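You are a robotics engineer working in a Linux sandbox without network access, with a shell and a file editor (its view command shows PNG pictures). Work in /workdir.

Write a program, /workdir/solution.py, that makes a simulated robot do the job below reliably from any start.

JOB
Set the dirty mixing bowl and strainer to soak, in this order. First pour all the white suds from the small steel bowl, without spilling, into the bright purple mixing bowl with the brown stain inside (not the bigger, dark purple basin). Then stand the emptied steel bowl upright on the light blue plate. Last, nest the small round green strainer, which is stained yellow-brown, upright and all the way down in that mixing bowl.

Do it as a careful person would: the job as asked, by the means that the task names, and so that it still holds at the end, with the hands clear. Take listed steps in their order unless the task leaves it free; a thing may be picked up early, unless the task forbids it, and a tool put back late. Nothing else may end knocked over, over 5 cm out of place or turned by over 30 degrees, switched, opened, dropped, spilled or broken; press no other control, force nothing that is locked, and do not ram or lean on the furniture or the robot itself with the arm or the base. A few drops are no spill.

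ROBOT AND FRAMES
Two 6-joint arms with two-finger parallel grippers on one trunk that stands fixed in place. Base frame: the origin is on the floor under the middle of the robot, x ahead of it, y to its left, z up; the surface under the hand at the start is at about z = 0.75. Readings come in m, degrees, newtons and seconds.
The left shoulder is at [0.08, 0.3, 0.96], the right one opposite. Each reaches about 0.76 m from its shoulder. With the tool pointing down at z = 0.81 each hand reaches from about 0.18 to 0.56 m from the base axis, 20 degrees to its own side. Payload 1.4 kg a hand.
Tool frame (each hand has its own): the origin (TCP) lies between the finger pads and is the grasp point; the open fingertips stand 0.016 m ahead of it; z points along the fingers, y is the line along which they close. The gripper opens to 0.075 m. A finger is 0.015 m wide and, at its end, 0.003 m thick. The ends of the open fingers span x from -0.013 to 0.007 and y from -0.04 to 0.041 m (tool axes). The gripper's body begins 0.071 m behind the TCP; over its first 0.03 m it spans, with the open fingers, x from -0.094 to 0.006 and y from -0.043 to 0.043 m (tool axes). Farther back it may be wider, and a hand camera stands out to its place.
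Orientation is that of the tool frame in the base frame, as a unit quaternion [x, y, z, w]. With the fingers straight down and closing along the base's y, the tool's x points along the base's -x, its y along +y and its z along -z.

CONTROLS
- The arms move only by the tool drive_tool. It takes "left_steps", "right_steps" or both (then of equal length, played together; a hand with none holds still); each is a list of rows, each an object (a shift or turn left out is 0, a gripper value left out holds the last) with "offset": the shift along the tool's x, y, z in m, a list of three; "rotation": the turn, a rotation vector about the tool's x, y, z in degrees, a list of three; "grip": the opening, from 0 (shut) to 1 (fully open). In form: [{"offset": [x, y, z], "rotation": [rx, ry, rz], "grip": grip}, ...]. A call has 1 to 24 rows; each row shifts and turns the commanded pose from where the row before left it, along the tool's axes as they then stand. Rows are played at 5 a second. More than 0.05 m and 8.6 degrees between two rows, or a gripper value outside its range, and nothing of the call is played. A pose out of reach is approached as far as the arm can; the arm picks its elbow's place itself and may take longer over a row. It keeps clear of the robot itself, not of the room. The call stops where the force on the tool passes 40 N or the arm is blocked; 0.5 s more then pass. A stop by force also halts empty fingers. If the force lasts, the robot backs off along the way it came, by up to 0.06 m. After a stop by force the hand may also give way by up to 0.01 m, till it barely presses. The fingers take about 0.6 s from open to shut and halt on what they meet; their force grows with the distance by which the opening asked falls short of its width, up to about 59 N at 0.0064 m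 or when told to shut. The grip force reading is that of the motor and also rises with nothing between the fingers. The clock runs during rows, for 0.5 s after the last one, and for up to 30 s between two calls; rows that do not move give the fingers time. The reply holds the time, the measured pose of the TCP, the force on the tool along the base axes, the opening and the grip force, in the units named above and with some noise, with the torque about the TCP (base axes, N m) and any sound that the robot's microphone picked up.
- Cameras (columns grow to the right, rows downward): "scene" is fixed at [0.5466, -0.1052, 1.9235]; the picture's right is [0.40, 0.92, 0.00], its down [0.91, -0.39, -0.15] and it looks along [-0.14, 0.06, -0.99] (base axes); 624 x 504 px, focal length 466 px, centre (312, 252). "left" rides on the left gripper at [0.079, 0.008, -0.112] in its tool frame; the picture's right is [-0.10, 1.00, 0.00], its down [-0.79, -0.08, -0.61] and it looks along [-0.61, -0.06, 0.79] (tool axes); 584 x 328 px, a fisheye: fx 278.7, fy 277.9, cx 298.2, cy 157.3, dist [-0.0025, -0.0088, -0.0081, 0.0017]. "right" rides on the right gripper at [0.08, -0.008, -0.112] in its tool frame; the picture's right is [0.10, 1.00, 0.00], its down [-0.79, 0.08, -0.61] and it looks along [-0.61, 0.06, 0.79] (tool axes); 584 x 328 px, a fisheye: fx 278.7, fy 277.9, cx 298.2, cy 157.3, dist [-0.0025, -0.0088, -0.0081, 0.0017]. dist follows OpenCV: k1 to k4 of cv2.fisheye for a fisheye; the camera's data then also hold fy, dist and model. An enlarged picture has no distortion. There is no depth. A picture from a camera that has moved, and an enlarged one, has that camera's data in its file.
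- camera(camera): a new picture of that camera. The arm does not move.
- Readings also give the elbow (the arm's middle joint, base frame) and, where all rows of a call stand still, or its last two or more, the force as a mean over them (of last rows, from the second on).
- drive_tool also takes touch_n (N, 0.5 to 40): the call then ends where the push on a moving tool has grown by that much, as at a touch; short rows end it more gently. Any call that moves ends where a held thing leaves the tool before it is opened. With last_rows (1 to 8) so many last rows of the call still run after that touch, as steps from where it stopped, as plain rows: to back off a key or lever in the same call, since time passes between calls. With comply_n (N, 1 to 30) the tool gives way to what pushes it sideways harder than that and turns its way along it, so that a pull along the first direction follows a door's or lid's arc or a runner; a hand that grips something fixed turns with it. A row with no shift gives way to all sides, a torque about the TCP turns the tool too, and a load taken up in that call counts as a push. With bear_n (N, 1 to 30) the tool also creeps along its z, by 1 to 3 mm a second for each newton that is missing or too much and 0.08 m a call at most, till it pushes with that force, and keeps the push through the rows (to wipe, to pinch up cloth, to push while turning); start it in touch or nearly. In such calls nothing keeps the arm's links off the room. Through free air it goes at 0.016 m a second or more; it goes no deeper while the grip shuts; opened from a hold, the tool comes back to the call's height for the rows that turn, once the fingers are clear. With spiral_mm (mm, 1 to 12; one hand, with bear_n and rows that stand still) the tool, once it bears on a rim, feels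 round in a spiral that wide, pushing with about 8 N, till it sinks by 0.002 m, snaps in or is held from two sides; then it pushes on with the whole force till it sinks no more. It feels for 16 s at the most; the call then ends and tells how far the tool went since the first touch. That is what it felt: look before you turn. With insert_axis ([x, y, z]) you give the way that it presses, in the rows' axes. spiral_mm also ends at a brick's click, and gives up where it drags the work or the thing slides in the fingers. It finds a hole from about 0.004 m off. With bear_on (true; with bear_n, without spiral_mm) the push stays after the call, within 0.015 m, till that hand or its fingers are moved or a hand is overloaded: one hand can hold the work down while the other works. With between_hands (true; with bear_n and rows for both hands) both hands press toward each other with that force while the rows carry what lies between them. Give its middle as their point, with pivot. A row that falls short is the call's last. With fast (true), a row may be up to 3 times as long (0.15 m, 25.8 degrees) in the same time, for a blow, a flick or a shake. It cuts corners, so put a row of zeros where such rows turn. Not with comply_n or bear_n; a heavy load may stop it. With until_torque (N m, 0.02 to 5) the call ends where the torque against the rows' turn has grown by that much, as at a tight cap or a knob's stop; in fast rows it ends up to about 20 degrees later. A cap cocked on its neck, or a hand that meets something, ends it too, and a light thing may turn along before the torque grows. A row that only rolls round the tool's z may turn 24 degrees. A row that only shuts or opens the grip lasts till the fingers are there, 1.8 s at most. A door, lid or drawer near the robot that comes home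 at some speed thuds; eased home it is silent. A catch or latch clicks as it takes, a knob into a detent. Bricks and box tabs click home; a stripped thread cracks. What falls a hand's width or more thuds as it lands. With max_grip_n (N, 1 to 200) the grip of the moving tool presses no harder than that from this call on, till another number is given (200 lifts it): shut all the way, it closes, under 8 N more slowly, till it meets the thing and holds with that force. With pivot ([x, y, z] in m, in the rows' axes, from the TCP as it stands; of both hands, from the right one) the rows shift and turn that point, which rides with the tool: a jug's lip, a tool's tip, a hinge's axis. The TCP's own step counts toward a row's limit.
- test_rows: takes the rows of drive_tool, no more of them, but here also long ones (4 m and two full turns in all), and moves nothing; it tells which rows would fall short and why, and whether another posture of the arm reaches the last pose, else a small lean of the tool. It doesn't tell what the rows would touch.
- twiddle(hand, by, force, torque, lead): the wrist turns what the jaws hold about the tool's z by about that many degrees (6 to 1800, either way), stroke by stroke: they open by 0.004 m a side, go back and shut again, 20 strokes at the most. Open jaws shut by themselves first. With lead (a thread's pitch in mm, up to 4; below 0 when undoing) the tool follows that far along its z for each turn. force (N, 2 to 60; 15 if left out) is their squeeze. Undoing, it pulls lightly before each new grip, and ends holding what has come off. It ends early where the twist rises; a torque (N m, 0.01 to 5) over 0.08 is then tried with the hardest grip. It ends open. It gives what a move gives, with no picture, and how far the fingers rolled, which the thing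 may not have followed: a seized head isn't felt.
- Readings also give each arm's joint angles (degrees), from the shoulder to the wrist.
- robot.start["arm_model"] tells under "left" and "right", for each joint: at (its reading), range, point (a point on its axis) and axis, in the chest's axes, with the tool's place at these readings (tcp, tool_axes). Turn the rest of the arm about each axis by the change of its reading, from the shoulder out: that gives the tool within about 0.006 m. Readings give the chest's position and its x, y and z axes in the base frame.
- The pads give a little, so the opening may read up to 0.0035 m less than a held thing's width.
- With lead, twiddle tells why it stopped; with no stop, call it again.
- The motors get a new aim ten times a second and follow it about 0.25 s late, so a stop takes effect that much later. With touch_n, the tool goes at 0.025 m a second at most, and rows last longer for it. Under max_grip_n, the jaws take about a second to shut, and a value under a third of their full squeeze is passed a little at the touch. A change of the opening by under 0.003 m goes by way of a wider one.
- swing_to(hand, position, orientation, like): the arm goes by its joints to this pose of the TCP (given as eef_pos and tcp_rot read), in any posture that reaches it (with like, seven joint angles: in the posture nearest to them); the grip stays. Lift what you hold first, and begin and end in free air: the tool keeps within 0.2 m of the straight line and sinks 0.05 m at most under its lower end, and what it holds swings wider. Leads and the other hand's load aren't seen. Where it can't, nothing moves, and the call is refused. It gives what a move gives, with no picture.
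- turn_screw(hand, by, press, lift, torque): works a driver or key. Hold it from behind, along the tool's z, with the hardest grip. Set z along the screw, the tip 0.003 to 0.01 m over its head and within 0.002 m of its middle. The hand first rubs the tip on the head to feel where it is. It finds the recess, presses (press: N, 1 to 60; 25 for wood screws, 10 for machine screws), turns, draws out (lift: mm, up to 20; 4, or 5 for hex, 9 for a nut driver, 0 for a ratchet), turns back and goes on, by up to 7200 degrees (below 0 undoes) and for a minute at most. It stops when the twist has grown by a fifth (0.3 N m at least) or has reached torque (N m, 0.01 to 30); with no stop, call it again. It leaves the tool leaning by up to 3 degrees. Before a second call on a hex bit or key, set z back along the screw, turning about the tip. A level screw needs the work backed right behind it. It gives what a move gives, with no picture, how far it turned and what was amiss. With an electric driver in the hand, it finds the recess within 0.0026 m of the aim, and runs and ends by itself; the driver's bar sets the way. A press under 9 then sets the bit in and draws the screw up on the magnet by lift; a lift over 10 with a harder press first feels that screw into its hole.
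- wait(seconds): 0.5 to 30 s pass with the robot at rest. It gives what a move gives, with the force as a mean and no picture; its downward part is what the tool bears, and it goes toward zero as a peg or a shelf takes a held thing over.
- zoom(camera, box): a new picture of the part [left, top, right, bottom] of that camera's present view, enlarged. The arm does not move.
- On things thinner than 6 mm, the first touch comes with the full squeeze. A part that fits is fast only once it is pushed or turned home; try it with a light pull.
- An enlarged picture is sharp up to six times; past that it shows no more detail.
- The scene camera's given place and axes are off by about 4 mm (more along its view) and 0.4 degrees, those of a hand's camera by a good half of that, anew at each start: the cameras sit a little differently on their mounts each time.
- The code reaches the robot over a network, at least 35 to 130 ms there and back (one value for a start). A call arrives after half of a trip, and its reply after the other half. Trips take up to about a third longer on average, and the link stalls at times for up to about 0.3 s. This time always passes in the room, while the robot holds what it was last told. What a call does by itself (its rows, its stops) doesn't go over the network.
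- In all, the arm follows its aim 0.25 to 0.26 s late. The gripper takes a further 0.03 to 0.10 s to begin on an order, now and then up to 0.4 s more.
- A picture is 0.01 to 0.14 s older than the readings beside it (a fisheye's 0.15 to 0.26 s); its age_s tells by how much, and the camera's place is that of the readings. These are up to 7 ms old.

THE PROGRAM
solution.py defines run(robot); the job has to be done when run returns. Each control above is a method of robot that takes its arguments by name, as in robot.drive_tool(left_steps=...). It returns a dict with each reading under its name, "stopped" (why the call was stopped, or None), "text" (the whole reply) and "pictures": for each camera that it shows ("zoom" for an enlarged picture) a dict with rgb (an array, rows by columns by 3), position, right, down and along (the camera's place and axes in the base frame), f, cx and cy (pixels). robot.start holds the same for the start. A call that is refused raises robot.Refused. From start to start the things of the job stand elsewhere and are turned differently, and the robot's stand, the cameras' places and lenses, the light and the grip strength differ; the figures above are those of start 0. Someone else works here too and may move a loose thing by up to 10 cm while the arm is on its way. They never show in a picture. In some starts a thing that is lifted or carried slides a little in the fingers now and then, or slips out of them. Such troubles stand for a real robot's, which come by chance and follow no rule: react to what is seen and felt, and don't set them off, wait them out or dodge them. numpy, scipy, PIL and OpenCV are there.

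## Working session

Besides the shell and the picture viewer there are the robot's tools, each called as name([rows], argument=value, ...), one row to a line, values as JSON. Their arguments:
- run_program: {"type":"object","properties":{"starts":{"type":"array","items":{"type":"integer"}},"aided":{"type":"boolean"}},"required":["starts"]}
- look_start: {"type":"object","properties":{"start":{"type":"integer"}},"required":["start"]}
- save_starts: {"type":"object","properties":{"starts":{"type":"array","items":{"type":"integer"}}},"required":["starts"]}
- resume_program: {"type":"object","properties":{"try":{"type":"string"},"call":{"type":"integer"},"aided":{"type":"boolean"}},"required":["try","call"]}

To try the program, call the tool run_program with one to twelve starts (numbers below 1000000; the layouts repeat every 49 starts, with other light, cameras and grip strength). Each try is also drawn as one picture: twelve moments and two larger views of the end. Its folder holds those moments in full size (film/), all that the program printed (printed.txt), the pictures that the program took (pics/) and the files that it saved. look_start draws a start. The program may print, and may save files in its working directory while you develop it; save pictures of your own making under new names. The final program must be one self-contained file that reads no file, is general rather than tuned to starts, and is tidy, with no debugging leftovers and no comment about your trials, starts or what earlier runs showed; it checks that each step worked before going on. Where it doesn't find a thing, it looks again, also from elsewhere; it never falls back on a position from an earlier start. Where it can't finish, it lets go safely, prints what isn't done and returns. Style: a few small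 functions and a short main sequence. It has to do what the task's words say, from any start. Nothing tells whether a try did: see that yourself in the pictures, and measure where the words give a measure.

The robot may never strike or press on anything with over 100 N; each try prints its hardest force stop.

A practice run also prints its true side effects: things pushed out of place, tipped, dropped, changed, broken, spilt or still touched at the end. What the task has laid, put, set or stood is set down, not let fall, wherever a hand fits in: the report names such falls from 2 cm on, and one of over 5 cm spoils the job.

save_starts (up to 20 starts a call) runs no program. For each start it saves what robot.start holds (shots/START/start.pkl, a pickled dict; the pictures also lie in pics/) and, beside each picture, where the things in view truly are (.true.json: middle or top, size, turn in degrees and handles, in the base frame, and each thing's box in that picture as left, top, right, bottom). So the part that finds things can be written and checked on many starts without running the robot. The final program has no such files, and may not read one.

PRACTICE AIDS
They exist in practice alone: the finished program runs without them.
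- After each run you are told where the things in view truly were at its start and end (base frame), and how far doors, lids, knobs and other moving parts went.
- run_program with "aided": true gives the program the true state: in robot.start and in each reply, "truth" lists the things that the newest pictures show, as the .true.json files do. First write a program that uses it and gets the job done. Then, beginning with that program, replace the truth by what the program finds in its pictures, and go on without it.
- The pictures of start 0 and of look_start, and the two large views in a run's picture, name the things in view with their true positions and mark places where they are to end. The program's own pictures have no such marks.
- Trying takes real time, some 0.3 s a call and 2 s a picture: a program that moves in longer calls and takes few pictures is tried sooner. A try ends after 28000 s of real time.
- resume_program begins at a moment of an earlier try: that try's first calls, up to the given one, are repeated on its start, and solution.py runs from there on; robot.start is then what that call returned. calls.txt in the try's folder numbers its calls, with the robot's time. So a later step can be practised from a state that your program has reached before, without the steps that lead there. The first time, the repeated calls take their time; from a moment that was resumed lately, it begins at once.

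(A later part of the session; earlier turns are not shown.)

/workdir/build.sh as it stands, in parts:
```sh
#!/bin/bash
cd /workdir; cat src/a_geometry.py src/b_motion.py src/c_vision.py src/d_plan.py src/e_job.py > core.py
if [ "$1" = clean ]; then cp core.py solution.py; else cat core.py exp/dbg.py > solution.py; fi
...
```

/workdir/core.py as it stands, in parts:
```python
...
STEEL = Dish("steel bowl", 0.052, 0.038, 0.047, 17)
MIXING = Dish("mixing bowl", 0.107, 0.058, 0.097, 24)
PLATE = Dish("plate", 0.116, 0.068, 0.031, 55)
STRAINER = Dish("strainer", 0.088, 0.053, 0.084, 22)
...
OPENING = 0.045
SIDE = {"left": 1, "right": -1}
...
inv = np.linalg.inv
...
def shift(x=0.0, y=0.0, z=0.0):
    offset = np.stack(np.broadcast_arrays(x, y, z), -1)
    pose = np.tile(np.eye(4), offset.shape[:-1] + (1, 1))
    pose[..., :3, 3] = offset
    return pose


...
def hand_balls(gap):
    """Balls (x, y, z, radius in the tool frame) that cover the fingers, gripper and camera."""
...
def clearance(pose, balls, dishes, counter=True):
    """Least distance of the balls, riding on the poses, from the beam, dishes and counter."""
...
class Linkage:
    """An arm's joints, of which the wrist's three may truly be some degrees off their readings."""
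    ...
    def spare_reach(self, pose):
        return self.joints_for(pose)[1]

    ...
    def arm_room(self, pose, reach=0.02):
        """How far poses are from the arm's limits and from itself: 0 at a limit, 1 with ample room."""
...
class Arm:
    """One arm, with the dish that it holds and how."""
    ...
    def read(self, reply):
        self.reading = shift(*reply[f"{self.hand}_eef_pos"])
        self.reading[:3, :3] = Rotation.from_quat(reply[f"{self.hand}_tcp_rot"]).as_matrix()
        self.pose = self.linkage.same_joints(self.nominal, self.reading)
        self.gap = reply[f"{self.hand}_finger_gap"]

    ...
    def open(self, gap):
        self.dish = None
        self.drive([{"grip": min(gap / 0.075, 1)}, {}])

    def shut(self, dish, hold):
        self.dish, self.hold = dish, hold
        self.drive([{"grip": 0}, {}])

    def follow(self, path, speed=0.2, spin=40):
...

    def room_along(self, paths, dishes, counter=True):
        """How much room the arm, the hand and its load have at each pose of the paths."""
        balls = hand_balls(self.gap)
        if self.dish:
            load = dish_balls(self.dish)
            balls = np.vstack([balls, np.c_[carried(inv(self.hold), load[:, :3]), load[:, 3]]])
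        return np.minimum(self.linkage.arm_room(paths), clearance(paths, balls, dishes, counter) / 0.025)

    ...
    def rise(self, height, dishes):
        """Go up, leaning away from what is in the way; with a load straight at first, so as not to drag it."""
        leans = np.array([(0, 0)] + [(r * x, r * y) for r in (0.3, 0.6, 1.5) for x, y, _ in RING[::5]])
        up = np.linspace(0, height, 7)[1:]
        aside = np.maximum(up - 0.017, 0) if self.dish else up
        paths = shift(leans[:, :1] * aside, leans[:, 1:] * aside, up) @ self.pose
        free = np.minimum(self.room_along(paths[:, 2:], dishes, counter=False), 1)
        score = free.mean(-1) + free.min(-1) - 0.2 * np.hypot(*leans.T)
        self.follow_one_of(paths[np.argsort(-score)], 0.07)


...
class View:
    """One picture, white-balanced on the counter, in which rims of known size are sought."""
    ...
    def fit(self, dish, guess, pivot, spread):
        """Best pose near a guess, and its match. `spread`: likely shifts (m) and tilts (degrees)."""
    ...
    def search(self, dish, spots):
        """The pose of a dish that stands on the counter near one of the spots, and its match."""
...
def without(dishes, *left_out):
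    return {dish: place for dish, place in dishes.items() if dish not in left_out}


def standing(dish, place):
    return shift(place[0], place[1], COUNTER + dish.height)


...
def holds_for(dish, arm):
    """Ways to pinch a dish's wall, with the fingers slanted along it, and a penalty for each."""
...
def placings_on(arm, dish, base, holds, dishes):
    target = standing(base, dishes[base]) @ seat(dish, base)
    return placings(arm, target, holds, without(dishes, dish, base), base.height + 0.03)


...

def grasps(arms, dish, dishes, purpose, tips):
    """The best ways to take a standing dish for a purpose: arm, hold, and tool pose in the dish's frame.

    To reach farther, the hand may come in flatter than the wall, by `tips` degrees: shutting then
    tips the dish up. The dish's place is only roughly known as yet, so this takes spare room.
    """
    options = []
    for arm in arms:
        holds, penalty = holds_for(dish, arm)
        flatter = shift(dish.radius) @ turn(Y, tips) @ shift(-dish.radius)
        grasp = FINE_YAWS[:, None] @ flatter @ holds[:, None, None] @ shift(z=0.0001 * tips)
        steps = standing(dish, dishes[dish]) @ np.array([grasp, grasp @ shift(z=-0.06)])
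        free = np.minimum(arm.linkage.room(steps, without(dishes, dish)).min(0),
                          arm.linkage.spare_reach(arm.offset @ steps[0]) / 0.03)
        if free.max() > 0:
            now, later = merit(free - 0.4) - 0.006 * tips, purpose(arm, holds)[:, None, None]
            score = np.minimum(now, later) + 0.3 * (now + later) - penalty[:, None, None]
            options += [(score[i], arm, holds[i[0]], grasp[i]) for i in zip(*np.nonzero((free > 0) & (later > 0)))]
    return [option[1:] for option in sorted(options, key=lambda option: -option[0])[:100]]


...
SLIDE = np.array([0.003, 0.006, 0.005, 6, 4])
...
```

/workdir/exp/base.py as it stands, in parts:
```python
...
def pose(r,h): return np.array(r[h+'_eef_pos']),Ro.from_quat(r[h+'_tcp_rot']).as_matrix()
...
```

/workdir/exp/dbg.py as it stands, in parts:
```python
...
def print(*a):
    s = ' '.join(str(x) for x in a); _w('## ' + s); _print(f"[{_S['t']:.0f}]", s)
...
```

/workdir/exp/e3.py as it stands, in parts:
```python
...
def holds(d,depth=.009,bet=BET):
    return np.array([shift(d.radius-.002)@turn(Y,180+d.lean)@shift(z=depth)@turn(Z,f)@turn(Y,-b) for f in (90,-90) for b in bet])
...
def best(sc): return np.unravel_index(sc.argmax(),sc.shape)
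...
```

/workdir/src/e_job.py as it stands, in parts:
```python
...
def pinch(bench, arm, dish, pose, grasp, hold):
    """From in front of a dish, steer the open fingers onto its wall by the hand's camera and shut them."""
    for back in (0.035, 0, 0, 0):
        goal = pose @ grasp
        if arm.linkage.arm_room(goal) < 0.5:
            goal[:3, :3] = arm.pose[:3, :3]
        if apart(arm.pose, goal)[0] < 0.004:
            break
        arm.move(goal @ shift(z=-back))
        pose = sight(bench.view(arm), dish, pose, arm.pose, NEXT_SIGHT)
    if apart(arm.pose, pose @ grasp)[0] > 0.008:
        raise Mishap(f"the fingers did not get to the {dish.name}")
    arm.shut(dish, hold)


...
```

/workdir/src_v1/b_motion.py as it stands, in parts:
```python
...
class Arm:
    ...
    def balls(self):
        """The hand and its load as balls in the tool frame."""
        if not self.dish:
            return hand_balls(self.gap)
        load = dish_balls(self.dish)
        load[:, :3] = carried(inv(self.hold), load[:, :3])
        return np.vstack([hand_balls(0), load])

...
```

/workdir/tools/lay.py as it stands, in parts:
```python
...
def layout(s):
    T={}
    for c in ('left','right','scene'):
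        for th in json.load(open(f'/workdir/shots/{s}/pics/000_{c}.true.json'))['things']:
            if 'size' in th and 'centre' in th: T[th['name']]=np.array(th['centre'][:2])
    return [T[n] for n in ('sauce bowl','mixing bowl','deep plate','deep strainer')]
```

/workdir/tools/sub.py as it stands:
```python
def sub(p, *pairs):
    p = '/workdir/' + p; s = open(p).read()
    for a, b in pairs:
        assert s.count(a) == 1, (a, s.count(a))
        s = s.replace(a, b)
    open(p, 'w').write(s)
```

```bash
cd /workdir && cat > tools/depth.py <<'EOF'
import glob,re,sys
R=[]
for pat in sys.argv[1:]:
  for f in sorted(glob.glob(f'/workdir/runs/{pat}_*/trace.txt')):
    L=open(f).read().split('\n'); last=None; tilt=None
    for i,l in enumerate(L):
        m=re.search(r'sight strainer .* tcp r=(\d+) z=(-?\d+)',l)
        if m: last=(int(m[1]),int(m[2]))
        if 'nest_strainer/take/pinch/shut' in l:
            e=re.search(r'q=\[(.*?)\]',l)[1].split()[2]
            zs=[];tilt=-1
            for k in L[i+1:]:
                if 'Mishap' in k and not zs: break
                m=re.search(r'take/rise.*str=.*?/(\d+)',k)
                if m: tilt=int(m[1])
                m=re.search(r'check_hold strainer .* z=(-?\d+)',k)
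                if m: zs.append(int(m[1]))
            R.append((tilt,f[14:-10],last,e,zs))
for r in sorted(R): print(*r)
EOF
python3 tools/depth.py 01[3-6] 02[12] | tail -50
```

```text
2 022_start65 (84, -5) 87 [-5, -4, -5, -5, -4, -4, -3]
3 013_start21 (82, -4) 62 [-5, -4, -2, -3, -2, -2, -2]
3 014_start31 (81, -4) 53 [-7, -8, -5, -5, -5, -6, -5]
3 021_start65 (84, -7) 88 [-7, -5, -7, -6, -6, -6, -5]
3 021_start86 (85, -3) 85 [-6, -3, -4, -4, -2, -2, -2]
4 014_start35 (82, -4) 69 [-4, -4, -4, -4, -4, -3, -3]
4 014_start45 (83, -5) 76 [-4, -3, 2, 3, 5, 4, 4]
4 016_start45 (84, -6) 75 [-4, -4, -4, -1, 0, 1, 1]
4 022_start86 (85, -6) 89 [-7, -5, -5, -5, -5, -4, -5]
7 013_start22 (82, -4) 57 [-3, -4, -1, -1, 0, 0, -1]
7 013_start27 (81, -5) 63 [-4, -3, 2, 1, 1, 1, 2]
7 015_start47 (85, -6) 35 [-11, -7, -6, -4, -4, -5, -4]
8 013_start23 (81, -4) 65 [-4, -3, -2, -2, -2, -2, -2]
8 013_start24 (85, -6) 50 [-4, -5, -3, -3, -3, -3, -2]
8 015_start18 (84, -5) 59 [-4, -4, -4, -4, -3, -3, -3]
8 015_start42 (83, -5) 65 [-3, -3, -1, -2, -2, -1, -2]
8 015_start44 (83, -3) 61 [-1, -1, -1, -1, -1, -1, -2]
8 016_start0 (84, -3) 53 [-1, -1, -2, -1, -1, -1, -1]
9 014_start36 (81, -6) 51 [-6, -7, -6, -6, -6, -6, -6]
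9 015_start43 (85, -9) 46 [-2, -3, -2, -2, -2, -2, -3]
9 016_start15 (84, -6) 66 [-5, -3, -4, -5, -4, -3, -4]
10 014_start32 (86, -8) 57 [-3, -3, -3, -2, -3, -2, -1]
10 014_start33 (83, -4) 68 [-3, -2, -2, -2, -2, -3, -2]
17 013_start28 (82, -4) 53 [-6, -4, -3, -5, -4, -4, -3]
17 016_start8 (84, -4) 44 [-4, -5, -4, -4, -3, -3, -3]
18 013_start18 (81, -3) 57 [-1, -4, -5, -4, -4, -4, -3]
18 014_start39 (83, -8) 66 [-3, -2, -5, -4, -4, -4, -5]
18 015_start46 (81, -6) 63 [-7, -9, -6, -7, -6, -6, -7]
18 016_start6 (81, -7) 78 [-4, -4, -4, -5, -4, -4, -3]
19 014_start38 (85, -9) 74 [-3, -3, -1, -2, -2, -2, -2]
19 015_start2 (82, -5) 68 [-3, -5, -4, -3, -2, -4, -4]
19 016_start10 (82, -5) 61 [-3, -2, -3, -3, -2, -3, -2]
19 016_start12 (81, -4) 42 [-5, -6, -5, -5, -5, -4, -4]
19 021_start51 (80, -4) 63 [-5, -6, -4, -4, -4, -4, -4]
19 021_start57 (85, -5) 48 [-5, -6, -4, -4, -3, -3, -3]
20 013_start26 (80, -8) 61 [-8, -6, -6, -6, -6, -3, -4]
23 022_start106 (81, -7) 55 [-4, -3, -4, -4, -3, -3, -3]
23 022_start54 (85, -4) 45 [0, 0, -1, 0, 1, 0, 0]
25 022_start56 (80, -2) 60 [-7, -6, -5, -4, -4, -4, -5]
26 014_start30 (81, -7) 59 [-3, -4, -2, -1, -1, -1, -2]
27 016_start30 (79, -6) 60 [-5, -7, -3, -2, -2, -2, -3]
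27 021_start79 (78, -5) 50 [-5, -7, -4, -3, -3, -4, -4]
28 014_start34 (79, -4) 57 [-7, -8, -9, -8, -8, -8, -7]
28 022_start83 (79, -5) 58 [-7, -8, -7, -7, -6, -7, -7]
30 013_start29 (82, -3) 49 [1, 2, 2, 3, 2, 3, 3]
30 021_start83 (81, -5) 57 [-6, -5, -6, -5, -5, -6, -5]
36 021_start61 (81, -4) 22 [-6, -5, -7, -7, -6, -7, -7]
36 022_start110 (81, -4) 45 [9, 9, 11, 11, 10, 12, 12]
37 022_start159 (82, -3) 42 [8, 10, 11, 12, 12, 11, 11]
37 022_start61 (81, -3) 32 [5, 6, 6, 5, 6, 7, 6]
```

```bash
cd /workdir && cat > exp/hook.py <<'EOF'

def run(robot):
    hand, drop, mode = '@H@', @D@, '@M@'
    arm = Arm(robot, hand)
    def tr(r): return [(t['name'][:9], t['centre'], t['tilt']) for t in r.get('truth', []) if t['name'] in ('deep strainer','mixing bowl')]
    s = -np.sign(arm.pose[2, 1]) * drop
    if mode == 'first':
        rows = [{"offset": [0, s / 3, 0]}] * 3 + [{}, {"grip": 0}, {}]
    if mode == 'with':
        rows = [{"offset": [0, s / 3, 0], "grip": g} for g in (0.5, 0.4, 0.3)] + [{"grip": 0}, {}]
    z0 = arm.pose[2, 3]
    r = robot.drive_tool(**{hand + '_steps': rows}); arm.read(r)
    print('gap', arm.gap, 'dz', round(arm.pose[2, 3] - z0, 4), tr(robot.camera(camera='scene')))
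    arm.follow([shift(-.02, 0, .05) @ arm.pose], 0.06)
    r = robot.camera(camera=hand); print('gap', arm.gap, tr(r))
    v = View(r['pictures'][hand]); best = None
    for h in holds_for(STRAINER, arm)[0]:
        p, m = v.fit(STRAINER, arm.pose @ inv(h), arm.pose[:3, 3], SLIDE * 1.5)
        if best is None or m > best[0]: best = (round(float(m), 2), (inv(p) @ arm.pose)[2, 3].round(4))
    print('match, depth', best)
EOF
cat > tools/hook.sh <<'EOF'
#!/bin/bash
cd /workdir; (cat core.py; sed "s/@H@/$1/;s/@D@/$2/;s/@M@/$3/" exp/hook.py) > solution.py
EOF
chmod +x tools/hook.sh; tools/hook.sh left 0.012 first; grep -n "nest_strainer/take/pinch/shut" runs/022_start110/trace.txt runs/022_start159/trace.txt | cut -c1-220
```

```text
runs/022_start110/trace.txt:99: 76  108.9 nest_strainer/take/pinch/shut r n=2 p=[ 0.725 -0.018  0.826] q=[17 77 45 -7 10 78] g=0.0023 F=9 lag=[-1  2 -3]/[0 0 0] str=[0.798, 0.051, 0.833]/38 
runs/022_start159/trace.txt:104: 81  117.6 nest_strainer/take/pinch/shut l n=2 p=[0.737 0.088 0.811] q=[-11  79  42   0 -16 -69] g=0.0019 F=1 lag=[ 0  0 -3]/[0 0 0] str=[0.797, 0.02, 0.843]/39 
```

resume_program(try="022_start61", call=86, aided=true)

```text
start 61: the program ran to its end; ended at 129 s after 4 calls; force stops 0; side effects: green strainer is still touched; picture: runs/023_start61/film.png
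truly, at the start (base frame, m): sauce bowl middle [0.418, -0.144, 0.773], turned -80.0 degrees; mixing bowl middle [0.53, 0.04, 0.799], turned -90.0 degrees; deep plate middle [0.568, 0.35, 0.765], turned -88.0 degrees; deep strainer middle [0.777, 0.037, 0.792], turned -124.0 degrees; purple bowl top [0.53, 0.04, 0.754], turned -90.0 degrees; rinsing basin middle [0.475, 0.705, 0.803], turned -90.0 degrees
truly, at the end (base frame, m): sauce bowl middle [0.568, 0.352, 0.777], turned -129.0 degrees; mixing bowl middle [0.53, 0.04, 0.799], turned -90.0 degrees; deep plate middle [0.568, 0.35, 0.765], turned -88.0 degrees; deep strainer middle [0.762, 0.035, 0.866], turned -128.0 degrees; purple bowl top [0.53, 0.04, 0.754], turned -90.0 degrees; scouring pad middle [0.955, 0.055, 0.761]
gap 0.0027 dz -0.0131 [('mixing bo', [0.53, 0.04, 0.799], 0), ('deep stra', [0.783, 0.031, 0.84], 40)]
gap 0.0026 [('mixing bo', [0.53, 0.04, 0.799], 0), ('deep stra', [0.762, 0.035, 0.866], 39)]
match, depth (0.61, np.float64(-0.0025))
```

```bash
cd /workdir && tools/hook.sh left 0.012 with
```

```text
(no output)
```

resume_program(try="022_start61", call=86, aided=true)

```text
start 61: the program ran to its end; ended at 129 s after 4 calls; force stops 0; side effects: green strainer is still touched; picture: runs/024_start61/film.png
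truly, at the start (base frame, m): sauce bowl middle [0.418, -0.144, 0.773], turned -80.0 degrees; mixing bowl middle [0.53, 0.04, 0.799], turned -90.0 degrees; deep plate middle [0.568, 0.35, 0.765], turned -88.0 degrees; deep strainer middle [0.777, 0.037, 0.792], turned -124.0 degrees; purple bowl top [0.53, 0.04, 0.754], turned -90.0 degrees; rinsing basin middle [0.475, 0.705, 0.803], turned -90.0 degrees
truly, at the end (base frame, m): sauce bowl middle [0.568, 0.352, 0.777], turned -129.0 degrees; mixing bowl middle [0.53, 0.04, 0.799], turned -90.0 degrees; deep plate middle [0.568, 0.35, 0.765], turned -88.0 degrees; deep strainer middle [0.765, 0.035, 0.867], turned -128.0 degrees; purple bowl top [0.53, 0.04, 0.754], turned -90.0 degrees; scouring pad middle [0.955, 0.055, 0.761]
gap 0.0026 dz -0.0184 [('mixing bo', [0.53, 0.04, 0.799], 0), ('deep stra', [0.783, 0.032, 0.834], 40)]
gap 0.0026 [('mixing bo', [0.53, 0.04, 0.799], 0), ('deep stra', [0.765, 0.035, 0.867], 39)]
match, depth (0.6, np.float64(-0.0))
```

```bash
cd /workdir && tools/hook.sh left 0.007 first
```

```text
(no output)
```

resume_program(try="022_start61", call=86, aided=true)

```text
start 61: the program ran to its end; ended at 129 s after 4 calls; force stops 0; side effects: green strainer is still touched; picture: runs/025_start61/film.png
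truly, at the start (base frame, m): sauce bowl middle [0.418, -0.144, 0.773], turned -80.0 degrees; mixing bowl middle [0.53, 0.04, 0.799], turned -90.0 degrees; deep plate middle [0.568, 0.35, 0.765], turned -88.0 degrees; deep strainer middle [0.777, 0.037, 0.792], turned -124.0 degrees; purple bowl top [0.53, 0.04, 0.754], turned -90.0 degrees; rinsing basin middle [0.475, 0.705, 0.803], turned -90.0 degrees
truly, at the end (base frame, m): sauce bowl middle [0.568, 0.352, 0.777], turned -129.0 degrees; mixing bowl middle [0.53, 0.04, 0.799], turned -90.0 degrees; deep plate middle [0.568, 0.35, 0.765], turned -88.0 degrees; deep strainer middle [0.768, 0.032, 0.87], turned -127.0 degrees; purple bowl top [0.53, 0.04, 0.754], turned -90.0 degrees; scouring pad middle [0.955, 0.055, 0.761]
gap 0.0024 dz -0.0068 [('mixing bo', [0.53, 0.04, 0.799], 0), ('deep stra', [0.788, 0.029, 0.846], 40)]
gap 0.0024 [('mixing bo', [0.53, 0.04, 0.799], 0), ('deep stra', [0.768, 0.032, 0.87], 39)]
match, depth (0.6, np.float64(-0.0019))
```

```bash
cd /workdir && tools/hook.sh left 0.012 first
```

```text
(no output)
```

resume_program(try="022_start159", call=80, aided=true)

```text
start 159: the program ran to its end; ended at 121 s after 4 calls; force stops 0; side effects: green strainer is still touched; picture: runs/026_start159/film.png
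truly, at the start (base frame, m): sauce bowl middle [0.418, -0.144, 0.773], turned -80.0 degrees; mixing bowl middle [0.53, 0.04, 0.799], turned -90.0 degrees; deep plate middle [0.568, 0.35, 0.765], turned -88.0 degrees; deep strainer middle [0.777, 0.037, 0.792], turned -124.0 degrees; purple bowl top [0.53, 0.04, 0.754], turned -90.0 degrees; rinsing basin middle [0.475, 0.705, 0.803], turned -90.0 degrees
truly, at the end (base frame, m): sauce bowl middle [0.572, 0.351, 0.777], turned -125.0 degrees; mixing bowl middle [0.53, 0.04, 0.799], turned -90.0 degrees; deep plate middle [0.568, 0.35, 0.765], turned -88.0 degrees; deep strainer middle [0.768, 0.034, 0.87], turned -124.0 degrees; purple bowl top [0.53, 0.04, 0.754], turned -90.0 degrees; scouring pad middle [0.955, 0.055, 0.761]
gap 0.0024 dz -0.0097 [('mixing bo', [0.53, 0.04, 0.799], 0), ('deep stra', [0.789, 0.03, 0.842], 40)]
gap 0.0024 [('mixing bo', [0.53, 0.04, 0.799], 0), ('deep stra', [0.768, 0.034, 0.87], 39)]
match, depth (0.59, np.float64(0.0004))
```

```bash
cd /workdir && tools/hook.sh right 0.012 first
```

```text
(no output)
```

resume_program(try="022_start110", call=75, aided=true)

```text
start 110: the program ran to its end; ended at 112 s after 4 calls; force stops 0; side effects: green strainer is still touched; picture: runs/027_start110/film.png
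truly, at the start (base frame, m): sauce bowl middle [0.418, -0.144, 0.773], turned -80.0 degrees; mixing bowl middle [0.53, 0.04, 0.799], turned -90.0 degrees; deep plate middle [0.568, 0.35, 0.765], turned -88.0 degrees; deep strainer middle [0.777, 0.037, 0.792], turned -124.0 degrees; purple bowl top [0.53, 0.04, 0.754], turned -90.0 degrees; rinsing basin middle [0.475, 0.705, 0.803], turned -90.0 degrees
truly, at the end (base frame, m): sauce bowl middle [0.571, 0.346, 0.777], turned -51.0 degrees; mixing bowl middle [0.53, 0.04, 0.799], turned -91.0 degrees; deep plate middle [0.568, 0.35, 0.765], turned -88.0 degrees; deep strainer middle [0.754, 0.029, 0.863], turned -127.0 degrees; purple bowl top [0.53, 0.04, 0.754], turned -91.0 degrees; scouring pad middle [0.955, 0.055, 0.761]; soap tub middle [0.99, -0.268, 0.787], turned -90.0 degrees
gap 0.0035 dz -0.0177 [('mixing bo', [0.53, 0.04, 0.799], 0), ('deep stra', [0.777, 0.032, 0.838], 41)]
gap 0.0035 [('mixing bo', [0.53, 0.04, 0.799], 0), ('deep stra', [0.754, 0.029, 0.863], 39)]
match, depth (0.64, np.float64(-0.0118))
```

```bash
cd /workdir && python3 - <<'EOF'
import sys; sys.path.insert(0,'tools')
from sub import sub
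sub('src/b_motion.py',
('''    def room_along(self, paths, dishes, counter=True):''','''    def room_along(self, paths, dishes, counter=True, reach=0.02):'''),
('''np.minimum(self.linkage.arm_room(paths), clearance(''','''np.minimum(self.linkage.arm_room(paths, reach), clearance('''),
("self.room_along(paths[:, 2:], dishes, counter=False)","self.room_along(paths[:, 2:], dishes, counter=False, reach=0.008)"))
sub('src/d_plan.py',
('''def grasps(arms, dish''','''def hooking(grasp, hold):
    """The sidestep that puts the upper finger on the rim, so that a flat pinch cannot squeeze the dish out."""
    return shift(y=0.02 * (hold[..., 2, 1] - grasp[..., 2, 1]))


def grasps(arms, dish'''),
('''        steps = standing(dish, dishes[dish]) @ np.array([grasp, grasp @ shift(z=-0.06)])
''','''        hooked = grasp @ hooking(grasp, holds[:, None, None])
        steps = standing(dish, dishes[dish]) @ np.array([grasp, grasp @ shift(z=-0.06), hooked])
'''))
sub('src/e_job.py',
('''    arm.shut(dish, hold)
''','''    arm.follow([arm.pose @ hooking(grasp, hold)], 0.02)
    arm.shut(dish, hold)
'''))
EOF
./build.sh; cat > tools/feas8.py <<'EOF'
import sys; sys.path.insert(0, '/workdir'); sys.path.insert(0, '/workdir/tools')
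from core import *
from lay import layout
from multiprocessing import Pool
class A:
    def __init__(s,h): s.hand=h; s.linkage=Linkage(h); s.offset=shift(float(sys.argv[1]))
def one(s):
    arms=[A(h) for h in SIDE]
    L = layout(s); D = dict(zip((STEEL, MIXING, PLATE, STRAINER), [np.array(p[:2]) for p in L]))
    D[STEEL]=D[PLATE]
    o=grasps(arms,STRAINER,D,lambda arm, holds: placings_on(arm, STRAINER, MIXING, holds, D)[1].max(-1),np.array([0,10,20,25,30,35,40]))
    arm,hold,g=o[0]; P=standing(STRAINER,D[STRAINER])@g; balls=hand_balls(OPENING)
    cl=clearance(np.array([P,P@shift(z=-.06),P@hooking(g,hold)]),balls[balls[:,2]<-.03],without(D,STRAINER))
    return f"{s:2d} {arm.hand[0]} tips {np.degrees(np.arcsin(abs(g[2,1])))-22:.0f} spare {1000*arm.linkage.spare_reach(arm.offset@P):.0f} cl {(1000*cl).round()} n={len(o)}"
R=Pool(2).map(one,range(49))
for i in range(25): print(R[i].ljust(60), R[i+25] if i+25<49 else '')
EOF
python3 tools/feas8.py 0.005
```

```text
848 core.py
 0 r tips 20 spare 55 cl [34. 33. 32.] n=100                 25 l tips 0 spare 41 cl [48. 76. 48.] n=100
 1 l tips 0 spare 41 cl [48. 73. 48.] n=100                  26 l tips 30 spare 39 cl [40. 29. 37.] n=100
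 2 l tips 20 spare 44 cl [32. 34. 32.] n=100                 27 r tips 10 spare 35 cl [44. 47. 42.] n=100
 3 l tips 20 spare 41 cl [32. 36. 29.] n=100                 28 l tips 25 spare 41 cl [42. 30. 36.] n=100
 4 l tips 20 spare 65 cl [41. 39. 39.] n=100                 29 l tips 40 spare 45 cl [40. 65. 39.] n=100
 5 l tips 25 spare 36 cl [41. 26. 36.] n=100                 30 r tips 40 spare 37 cl [26. 28. 27.] n=100
 6 l tips 20 spare 54 cl [48. 40. 42.] n=100                 31 l tips 20 spare 58 cl [35. 37. 34.] n=100
 7 r tips 30 spare 42 cl [34. 29. 27.] n=100                 32 r tips 20 spare 44 cl [41. 33. 35.] n=100
 8 r tips 35 spare 34 cl [32. 24. 30.] n=100                 33 r tips 10 spare 48 cl [43. 55. 43.] n=100
 9 l tips 25 spare 46 cl [41. 33. 37.] n=100                 34 l tips 30 spare 36 cl [31. 49. 27.] n=100
10 l tips 25 spare 43 cl [36. 34. 34.] n=100                 35 r tips 10 spare 51 cl [43. 54. 41.] n=100
11 r tips 10 spare 36 cl [28. 43. 27.] n=100                 36 r tips 20 spare 50 cl [33. 27. 28.] n=100
12 l tips 35 spare 25 cl [30. 24. 23.] n=100                 37 l tips 0 spare 104 cl [ 92. 139.  92.] n=100
13 r tips 10 spare 54 cl [38. 55. 37.] n=100                 38 l tips 20 spare 68 cl [58. 77. 54.] n=100
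14 l tips 20 spare 36 cl [31. 31. 31.] n=100                 39 l tips 20 spare 38 cl [30. 36. 27.] n=100
15 l tips 10 spare 39 cl [38. 88. 37.] n=100                 40 l tips 10 spare 61 cl [48. 63. 46.] n=100
16 l tips 0 spare 103 cl [ 92. 139.  92.] n=100              41 r tips 0 spare 89 cl [ 62. 105.  62.] n=100
17 l tips 20 spare 37 cl [31. 45. 28.] n=100                 42 l tips 20 spare 48 cl [34. 65. 33.] n=100
18 r tips 20 spare 45 cl [30. 40. 27.] n=100                 43 r tips 20 spare 46 cl [39. 36. 37.] n=100
19 l tips 20 spare 62 cl [41. 46. 39.] n=100                 44 l tips 20 spare 41 cl [40. 35. 34.] n=100
20 l tips 20 spare 40 cl [32. 71. 28.] n=100                 45 l tips 0 spare 107 cl [ 92. 132.  92.] n=100
21 l tips 0 spare 41 cl [47. 76. 47.] n=100                  46 l tips 20 spare 36 cl [31. 72. 28.] n=100
22 r tips 10 spare 35 cl [30. 42. 28.] n=100                 47 l tips 25 spare 35 cl [34. 50. 29.] n=100
23 r tips 10 spare 42 cl [31. 43. 30.] n=100                 48 l tips 10 spare 54 cl [41. 87. 40.] n=100
24 l tips 20 spare 51 cl [42. 40. 40.] n=100                 
```

run_program(starts=[61,110,159,208,257,128,177,155,78,127,132,105], aided=true)

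```text
start 61: the program ran to its end; ended at 179 s after 127 calls; force stops 0; side effects: none; picture: runs/028_start61/film.png
truly, at the start (base frame, m): sauce bowl middle [0.418, -0.144, 0.773], turned -80.0 degrees; mixing bowl middle [0.53, 0.04, 0.799], turned -90.0 degrees; deep plate middle [0.568, 0.35, 0.765], turned -88.0 degrees; deep strainer middle [0.777, 0.037, 0.792], turned -124.0 degrees; purple bowl top [0.53, 0.04, 0.754], turned -90.0 degrees; rinsing basin middle [0.475, 0.705, 0.803], turned -90.0 degrees
truly, at the end (base frame, m): sauce bowl middle [0.57, 0.35, 0.777], turned -135.0 degrees; mixing bowl middle [0.529, 0.038, 0.799], turned -90.0 degrees; deep plate middle [0.568, 0.35, 0.765], turned -88.0 degrees; deep strainer middle [0.529, 0.038, 0.797], turned -120.0 degrees; purple bowl top [0.529, 0.038, 0.754], turned -90.0 degrees
[73] white 0.5333333333333333 stain 0.0
[108] Mishap: the strainer is farther off than it seemed
[179] Done.

start 110: the program ran to its end; ended at 142 s after 106 calls; force stops 0; side effects: none; picture: runs/028_start110/film.png
truly, at the start (base frame, m): sauce bowl middle [0.418, -0.144, 0.773], turned -80.0 degrees; mixing bowl middle [0.53, 0.04, 0.799], turned -90.0 degrees; deep plate middle [0.568, 0.35, 0.765], turned -88.0 degrees; deep strainer middle [0.777, 0.037, 0.792], turned -124.0 degrees; purple bowl top [0.53, 0.04, 0.754], turned -90.0 degrees; rinsing basin middle [0.475, 0.705, 0.803], turned -90.0 degrees
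truly, at the end (base frame, m): sauce bowl middle [0.564, 0.346, 0.777], turned -45.0 degrees; mixing bowl middle [0.529, 0.041, 0.799], turned -90.0 degrees; deep plate middle [0.568, 0.35, 0.765], turned -88.0 degrees; deep strainer middle [0.529, 0.041, 0.796], turned -135.0 degrees; purple bowl top [0.529, 0.041, 0.754], turned -90.0 degrees
[62] white 0.5333333333333333 stain 0.0
[142] Done.

start 159: the program ran to its end; ended at 175 s after 125 calls; force stops 0; side effects: none; picture: runs/028_start159/film.png
truly, at the start (base frame, m): sauce bowl middle [0.418, -0.144, 0.773], turned -80.0 degrees; mixing bowl middle [0.53, 0.04, 0.799], turned -90.0 degrees; deep plate middle [0.568, 0.35, 0.765], turned -88.0 degrees; deep strainer middle [0.777, 0.037, 0.792], turned -124.0 degrees; purple bowl top [0.53, 0.04, 0.754], turned -90.0 degrees; rinsing basin middle [0.475, 0.705, 0.803], turned -90.0 degrees
truly, at the end (base frame, m): sauce bowl middle [0.568, 0.347, 0.777], turned -128.0 degrees; mixing bowl middle [0.529, 0.039, 0.799], turned -91.0 degrees; deep plate middle [0.568, 0.35, 0.765], turned -88.0 degrees; deep strainer middle [0.528, 0.039, 0.796], turned -116.0 degrees; purple bowl top [0.529, 0.039, 0.754], turned -91.0 degrees
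[70] white 0.775 stain 0.008333333333333333
[102] Mishap: the strainer is farther off than it seemed
[174] Done.

start 208: the program ran to its end; ended at 170 s after 120 calls; force stops 0; side effects: none; picture: runs/028_start208/film.png
truly, at the start (base frame, m): sauce bowl middle [0.418, -0.144, 0.773], turned -80.0 degrees; mixing bowl middle [0.53, 0.04, 0.799], turned -90.0 degrees; deep plate middle [0.568, 0.35, 0.765], turned -88.0 degrees; deep strainer middle [0.777, 0.037, 0.792], turned -124.0 degrees; purple bowl top [0.53, 0.04, 0.754], turned -90.0 degrees; rinsing basin middle [0.475, 0.705, 0.803], turned -90.0 degrees
truly, at the end (base frame, m): sauce bowl middle [0.563, 0.359, 0.777], turned -139.0 degrees; mixing bowl middle [0.531, 0.04, 0.799], turned -90.0 degrees; deep plate middle [0.568, 0.35, 0.765], turned -88.0 degrees; deep strainer middle [0.531, 0.04, 0.797], turned -122.0 degrees; purple bowl top [0.531, 0.04, 0.754], turned -90.0 degrees
[67] white 0.425 stain 0.0
[102] Mishap: the strainer is farther off than it seemed
[170] Done.

start 257: the program ran to its end; ended at 159 s after 116 calls; force stops 0; side effects: none; picture: runs/028_start257/film.png
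truly, at the start (base frame, m): sauce bowl middle [0.418, -0.144, 0.773], turned -80.0 degrees; mixing bowl middle [0.53, 0.04, 0.799], turned -90.0 degrees; deep plate middle [0.568, 0.35, 0.765], turned -88.0 degrees; deep strainer middle [0.777, 0.037, 0.792], turned -124.0 degrees; purple bowl top [0.53, 0.04, 0.754], turned -90.0 degrees; rinsing basin middle [0.475, 0.705, 0.803], turned -90.0 degrees
truly, at the end (base frame, m): sauce bowl middle [0.568, 0.36, 0.777], turned -136.0 degrees; mixing bowl middle [0.529, 0.041, 0.799], turned -89.0 degrees; deep plate middle [0.568, 0.35, 0.765], turned -88.0 degrees; deep strainer middle [0.528, 0.042, 0.797], turned -146.0 degrees; purple bowl top [0.529, 0.041, 0.754], turned -89.0 degrees
[70] white 0.625 stain 0.0
[158] Done.

start 128: the program ran to its end; ended at 191 s after 146 calls; force stops 0; side effects: none; picture: runs/028_start128/film.png
truly, at the start (base frame, m): sauce bowl middle [0.467, -0.192, 0.773], turned 127.0 degrees; mixing bowl middle [0.464, 0.039, 0.799], turned 98.0 degrees; deep plate middle [0.533, 0.315, 0.765], turned -178.0 degrees; deep strainer middle [0.772, 0.026, 0.792], turned -98.0 degrees; purple bowl top [0.464, 0.039, 0.754], turned 98.0 degrees; rinsing basin middle [0.475, 0.705, 0.803], turned -90.0 degrees
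truly, at the end (base frame, m): sauce bowl middle [0.537, 0.322, 0.777], turned 172.0 degrees; mixing bowl middle [0.464, 0.037, 0.799], turned 101.0 degrees; deep plate middle [0.533, 0.315, 0.765], turned -178.0 degrees; deep strainer middle [0.464, 0.037, 0.796], turned -123.0 degrees; purple bowl top [0.464, 0.037, 0.754], turned 101.0 degrees
[63] white 0.8166666666666667 stain 0.0
[128] Mishap: the hand does not see the strainer where it should be
[191] Done.

start 177: the program ran to its end; ended at 223 s after 168 calls; force stops 0; side effects: none; picture: runs/028_start177/film.png
truly, at the start (base frame, m): sauce bowl middle [0.467, -0.192, 0.773], turned 127.0 degrees; mixing bowl middle [0.464, 0.039, 0.799], turned 98.0 degrees; deep plate middle [0.533, 0.315, 0.765], turned -178.0 degrees; deep strainer middle [0.772, 0.026, 0.792], turned -98.0 degrees; purple bowl top [0.464, 0.039, 0.754], turned 98.0 degrees; rinsing basin middle [0.475, 0.705, 0.803], turned -90.0 degrees
truly, at the end (base frame, m): sauce bowl middle [0.537, 0.317, 0.777], turned 176.0 degrees; mixing bowl middle [0.463, 0.035, 0.799], turned 100.0 degrees; deep plate middle [0.533, 0.315, 0.765], turned -178.0 degrees; deep strainer middle [0.463, 0.035, 0.796], turned -146.0 degrees; purple bowl top [0.463, 0.035, 0.754], turned 100.0 degrees
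[65] white 0.7083333333333334 stain 0.0
[131] Mishap: the hand does not see the strainer where it should be
[155] Mishap: the hand does not see the strainer where it should be
[223] Done.

start 155: the program ran to its end; ended at 198 s after 148 calls; force stops 0; side effects: none; picture: runs/028_start155/film.png
truly, at the start (base frame, m): sauce bowl middle [0.584, -0.261, 0.773], turned -104.0 degrees; mixing bowl middle [0.521, -0.023, 0.799], turned 166.0 degrees; deep plate middle [0.573, 0.338, 0.765], turned 71.0 degrees; deep strainer middle [0.767, -0.035, 0.792], turned 86.0 degrees; purple bowl top [0.521, -0.023, 0.754], turned 166.0 degrees; rinsing basin middle [0.475, 0.655, 0.803], turned -90.0 degrees
truly, at the end (base frame, m): sauce bowl middle [0.572, 0.344, 0.777], turned -57.0 degrees; mixing bowl middle [0.518, -0.019, 0.799], turned 167.0 degrees; deep plate middle [0.573, 0.338, 0.765], turned 71.0 degrees; deep strainer middle [0.518, -0.019, 0.796], turned 58.0 degrees; purple bowl top [0.518, -0.019, 0.754], turned 167.0 degrees; rinsing basin middle [0.475, 0.655, 0.803], turned -90.0 degrees
[63] white 1.0 stain 0.0
[128] Mishap: the strainer has been moved
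[198] Done.

start 78: the program ran to its end; ended at 172 s after 128 calls; force stops 0; side effects: none; picture: runs/028_start78/film.png
truly, at the start (base frame, m): sauce bowl middle [0.45, -0.403, 0.773], turned -57.0 degrees; mixing bowl middle [0.482, -0.167, 0.799], turned -48.0 degrees; deep plate middle [0.412, 0.268, 0.765], turned -154.0 degrees; deep strainer middle [0.756, -0.058, 0.792], turned -175.0 degrees; purple bowl top [0.482, -0.167, 0.754], turned -48.0 degrees; rinsing basin middle [0.425, 0.605, 0.803], turned -90.0 degrees
truly, at the end (base frame, m): sauce bowl middle [0.412, 0.264, 0.777], turned -43.0 degrees; mixing bowl middle [0.484, -0.171, 0.799], turned -48.0 degrees; deep plate middle [0.412, 0.268, 0.765], turned -154.0 degrees; deep strainer middle [0.484, -0.17, 0.797], turned 143.0 degrees; purple bowl top [0.484, -0.171, 0.754], turned -48.0 degrees; rinsing basin middle [0.425, 0.605, 0.803], turned -90.0 degrees
[67] white 0.5583333333333333 stain 0.0
[172] Done.

start 127: the program ran to its end; ended at 166 s after 126 calls; force stops 0; side effects: none; picture: runs/028_start127/film.png
truly, at the start (base frame, m): sauce bowl middle [0.45, -0.403, 0.773], turned -57.0 degrees; mixing bowl middle [0.482, -0.167, 0.799], turned -48.0 degrees; deep plate middle [0.412, 0.268, 0.765], turned -154.0 degrees; deep strainer middle [0.756, -0.058, 0.792], turned -175.0 degrees; purple bowl top [0.482, -0.167, 0.754], turned -48.0 degrees; rinsing basin middle [0.425, 0.605, 0.803], turned -90.0 degrees
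truly, at the end (base frame, m): sauce bowl middle [0.416, 0.273, 0.777], turned -55.0 degrees; mixing bowl middle [0.48, -0.163, 0.799], turned -48.0 degrees; deep plate middle [0.412, 0.268, 0.765], turned -154.0 degrees; deep strainer middle [0.48, -0.162, 0.797], turned 172.0 degrees; purple bowl top [0.48, -0.163, 0.754], turned -48.0 degrees; rinsing basin middle [0.425, 0.605, 0.803], turned -90.0 degrees
[63] white 0.6916666666666667 stain 0.0
[166] Done.

start 132: the program ran to its end; ended at 179 s after 132 calls; force stops 0; side effects: none; picture: runs/028_start132/film.png
truly, at the start (base frame, m): sauce bowl middle [0.525, -0.293, 0.773], turned 131.0 degrees; mixing bowl middle [0.478, -0.069, 0.799], turned 164.0 degrees; deep plate middle [0.472, 0.258, 0.765], turned 78.0 degrees; deep strainer middle [0.774, 0.016, 0.792], turned -89.0 degrees; purple bowl top [0.478, -0.069, 0.754], turned 164.0 degrees; rinsing basin middle [0.475, 0.605, 0.803], turned -90.0 degrees
truly, at the end (base frame, m): sauce bowl middle [0.476, 0.267, 0.777], turned 136.0 degrees; mixing bowl middle [0.479, -0.068, 0.799], turned 165.0 degrees; deep plate middle [0.472, 0.258, 0.765], turned 78.0 degrees; deep strainer middle [0.479, -0.068, 0.797], turned -98.0 degrees; purple bowl top [0.479, -0.068, 0.754], turned 165.0 degrees
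[69] white 0.7916666666666666 stain 0.0
[179] Done.

start 105: the program ran to its end; ended at 172 s after 130 calls; force stops 0; side effects: none; picture: runs/028_start105/film.png
truly, at the start (base frame, m): sauce bowl middle [0.567, -0.281, 0.773], turned 156.0 degrees; mixing bowl middle [0.45, -0.004, 0.799], turned 175.0 degrees; deep plate middle [0.541, 0.258, 0.765], turned -89.0 degrees; deep strainer middle [0.761, -0.013, 0.792], turned 107.0 degrees; purple bowl top [0.45, -0.004, 0.754], turned 175.0 degrees; rinsing basin middle [0.475, 0.605, 0.803], turned -90.0 degrees
truly, at the end (base frame, m): sauce bowl middle [0.539, 0.267, 0.777], turned -161.0 degrees; mixing bowl middle [0.449, -0.004, 0.799], turned 174.0 degrees; deep plate middle [0.541, 0.258, 0.765], turned -89.0 degrees; deep strainer middle [0.449, -0.004, 0.796], turned 127.0 degrees; purple bowl top [0.449, -0.004, 0.754], turned 174.0 degrees
[68] white 1.0 stain 0.0
[172] Done.
```

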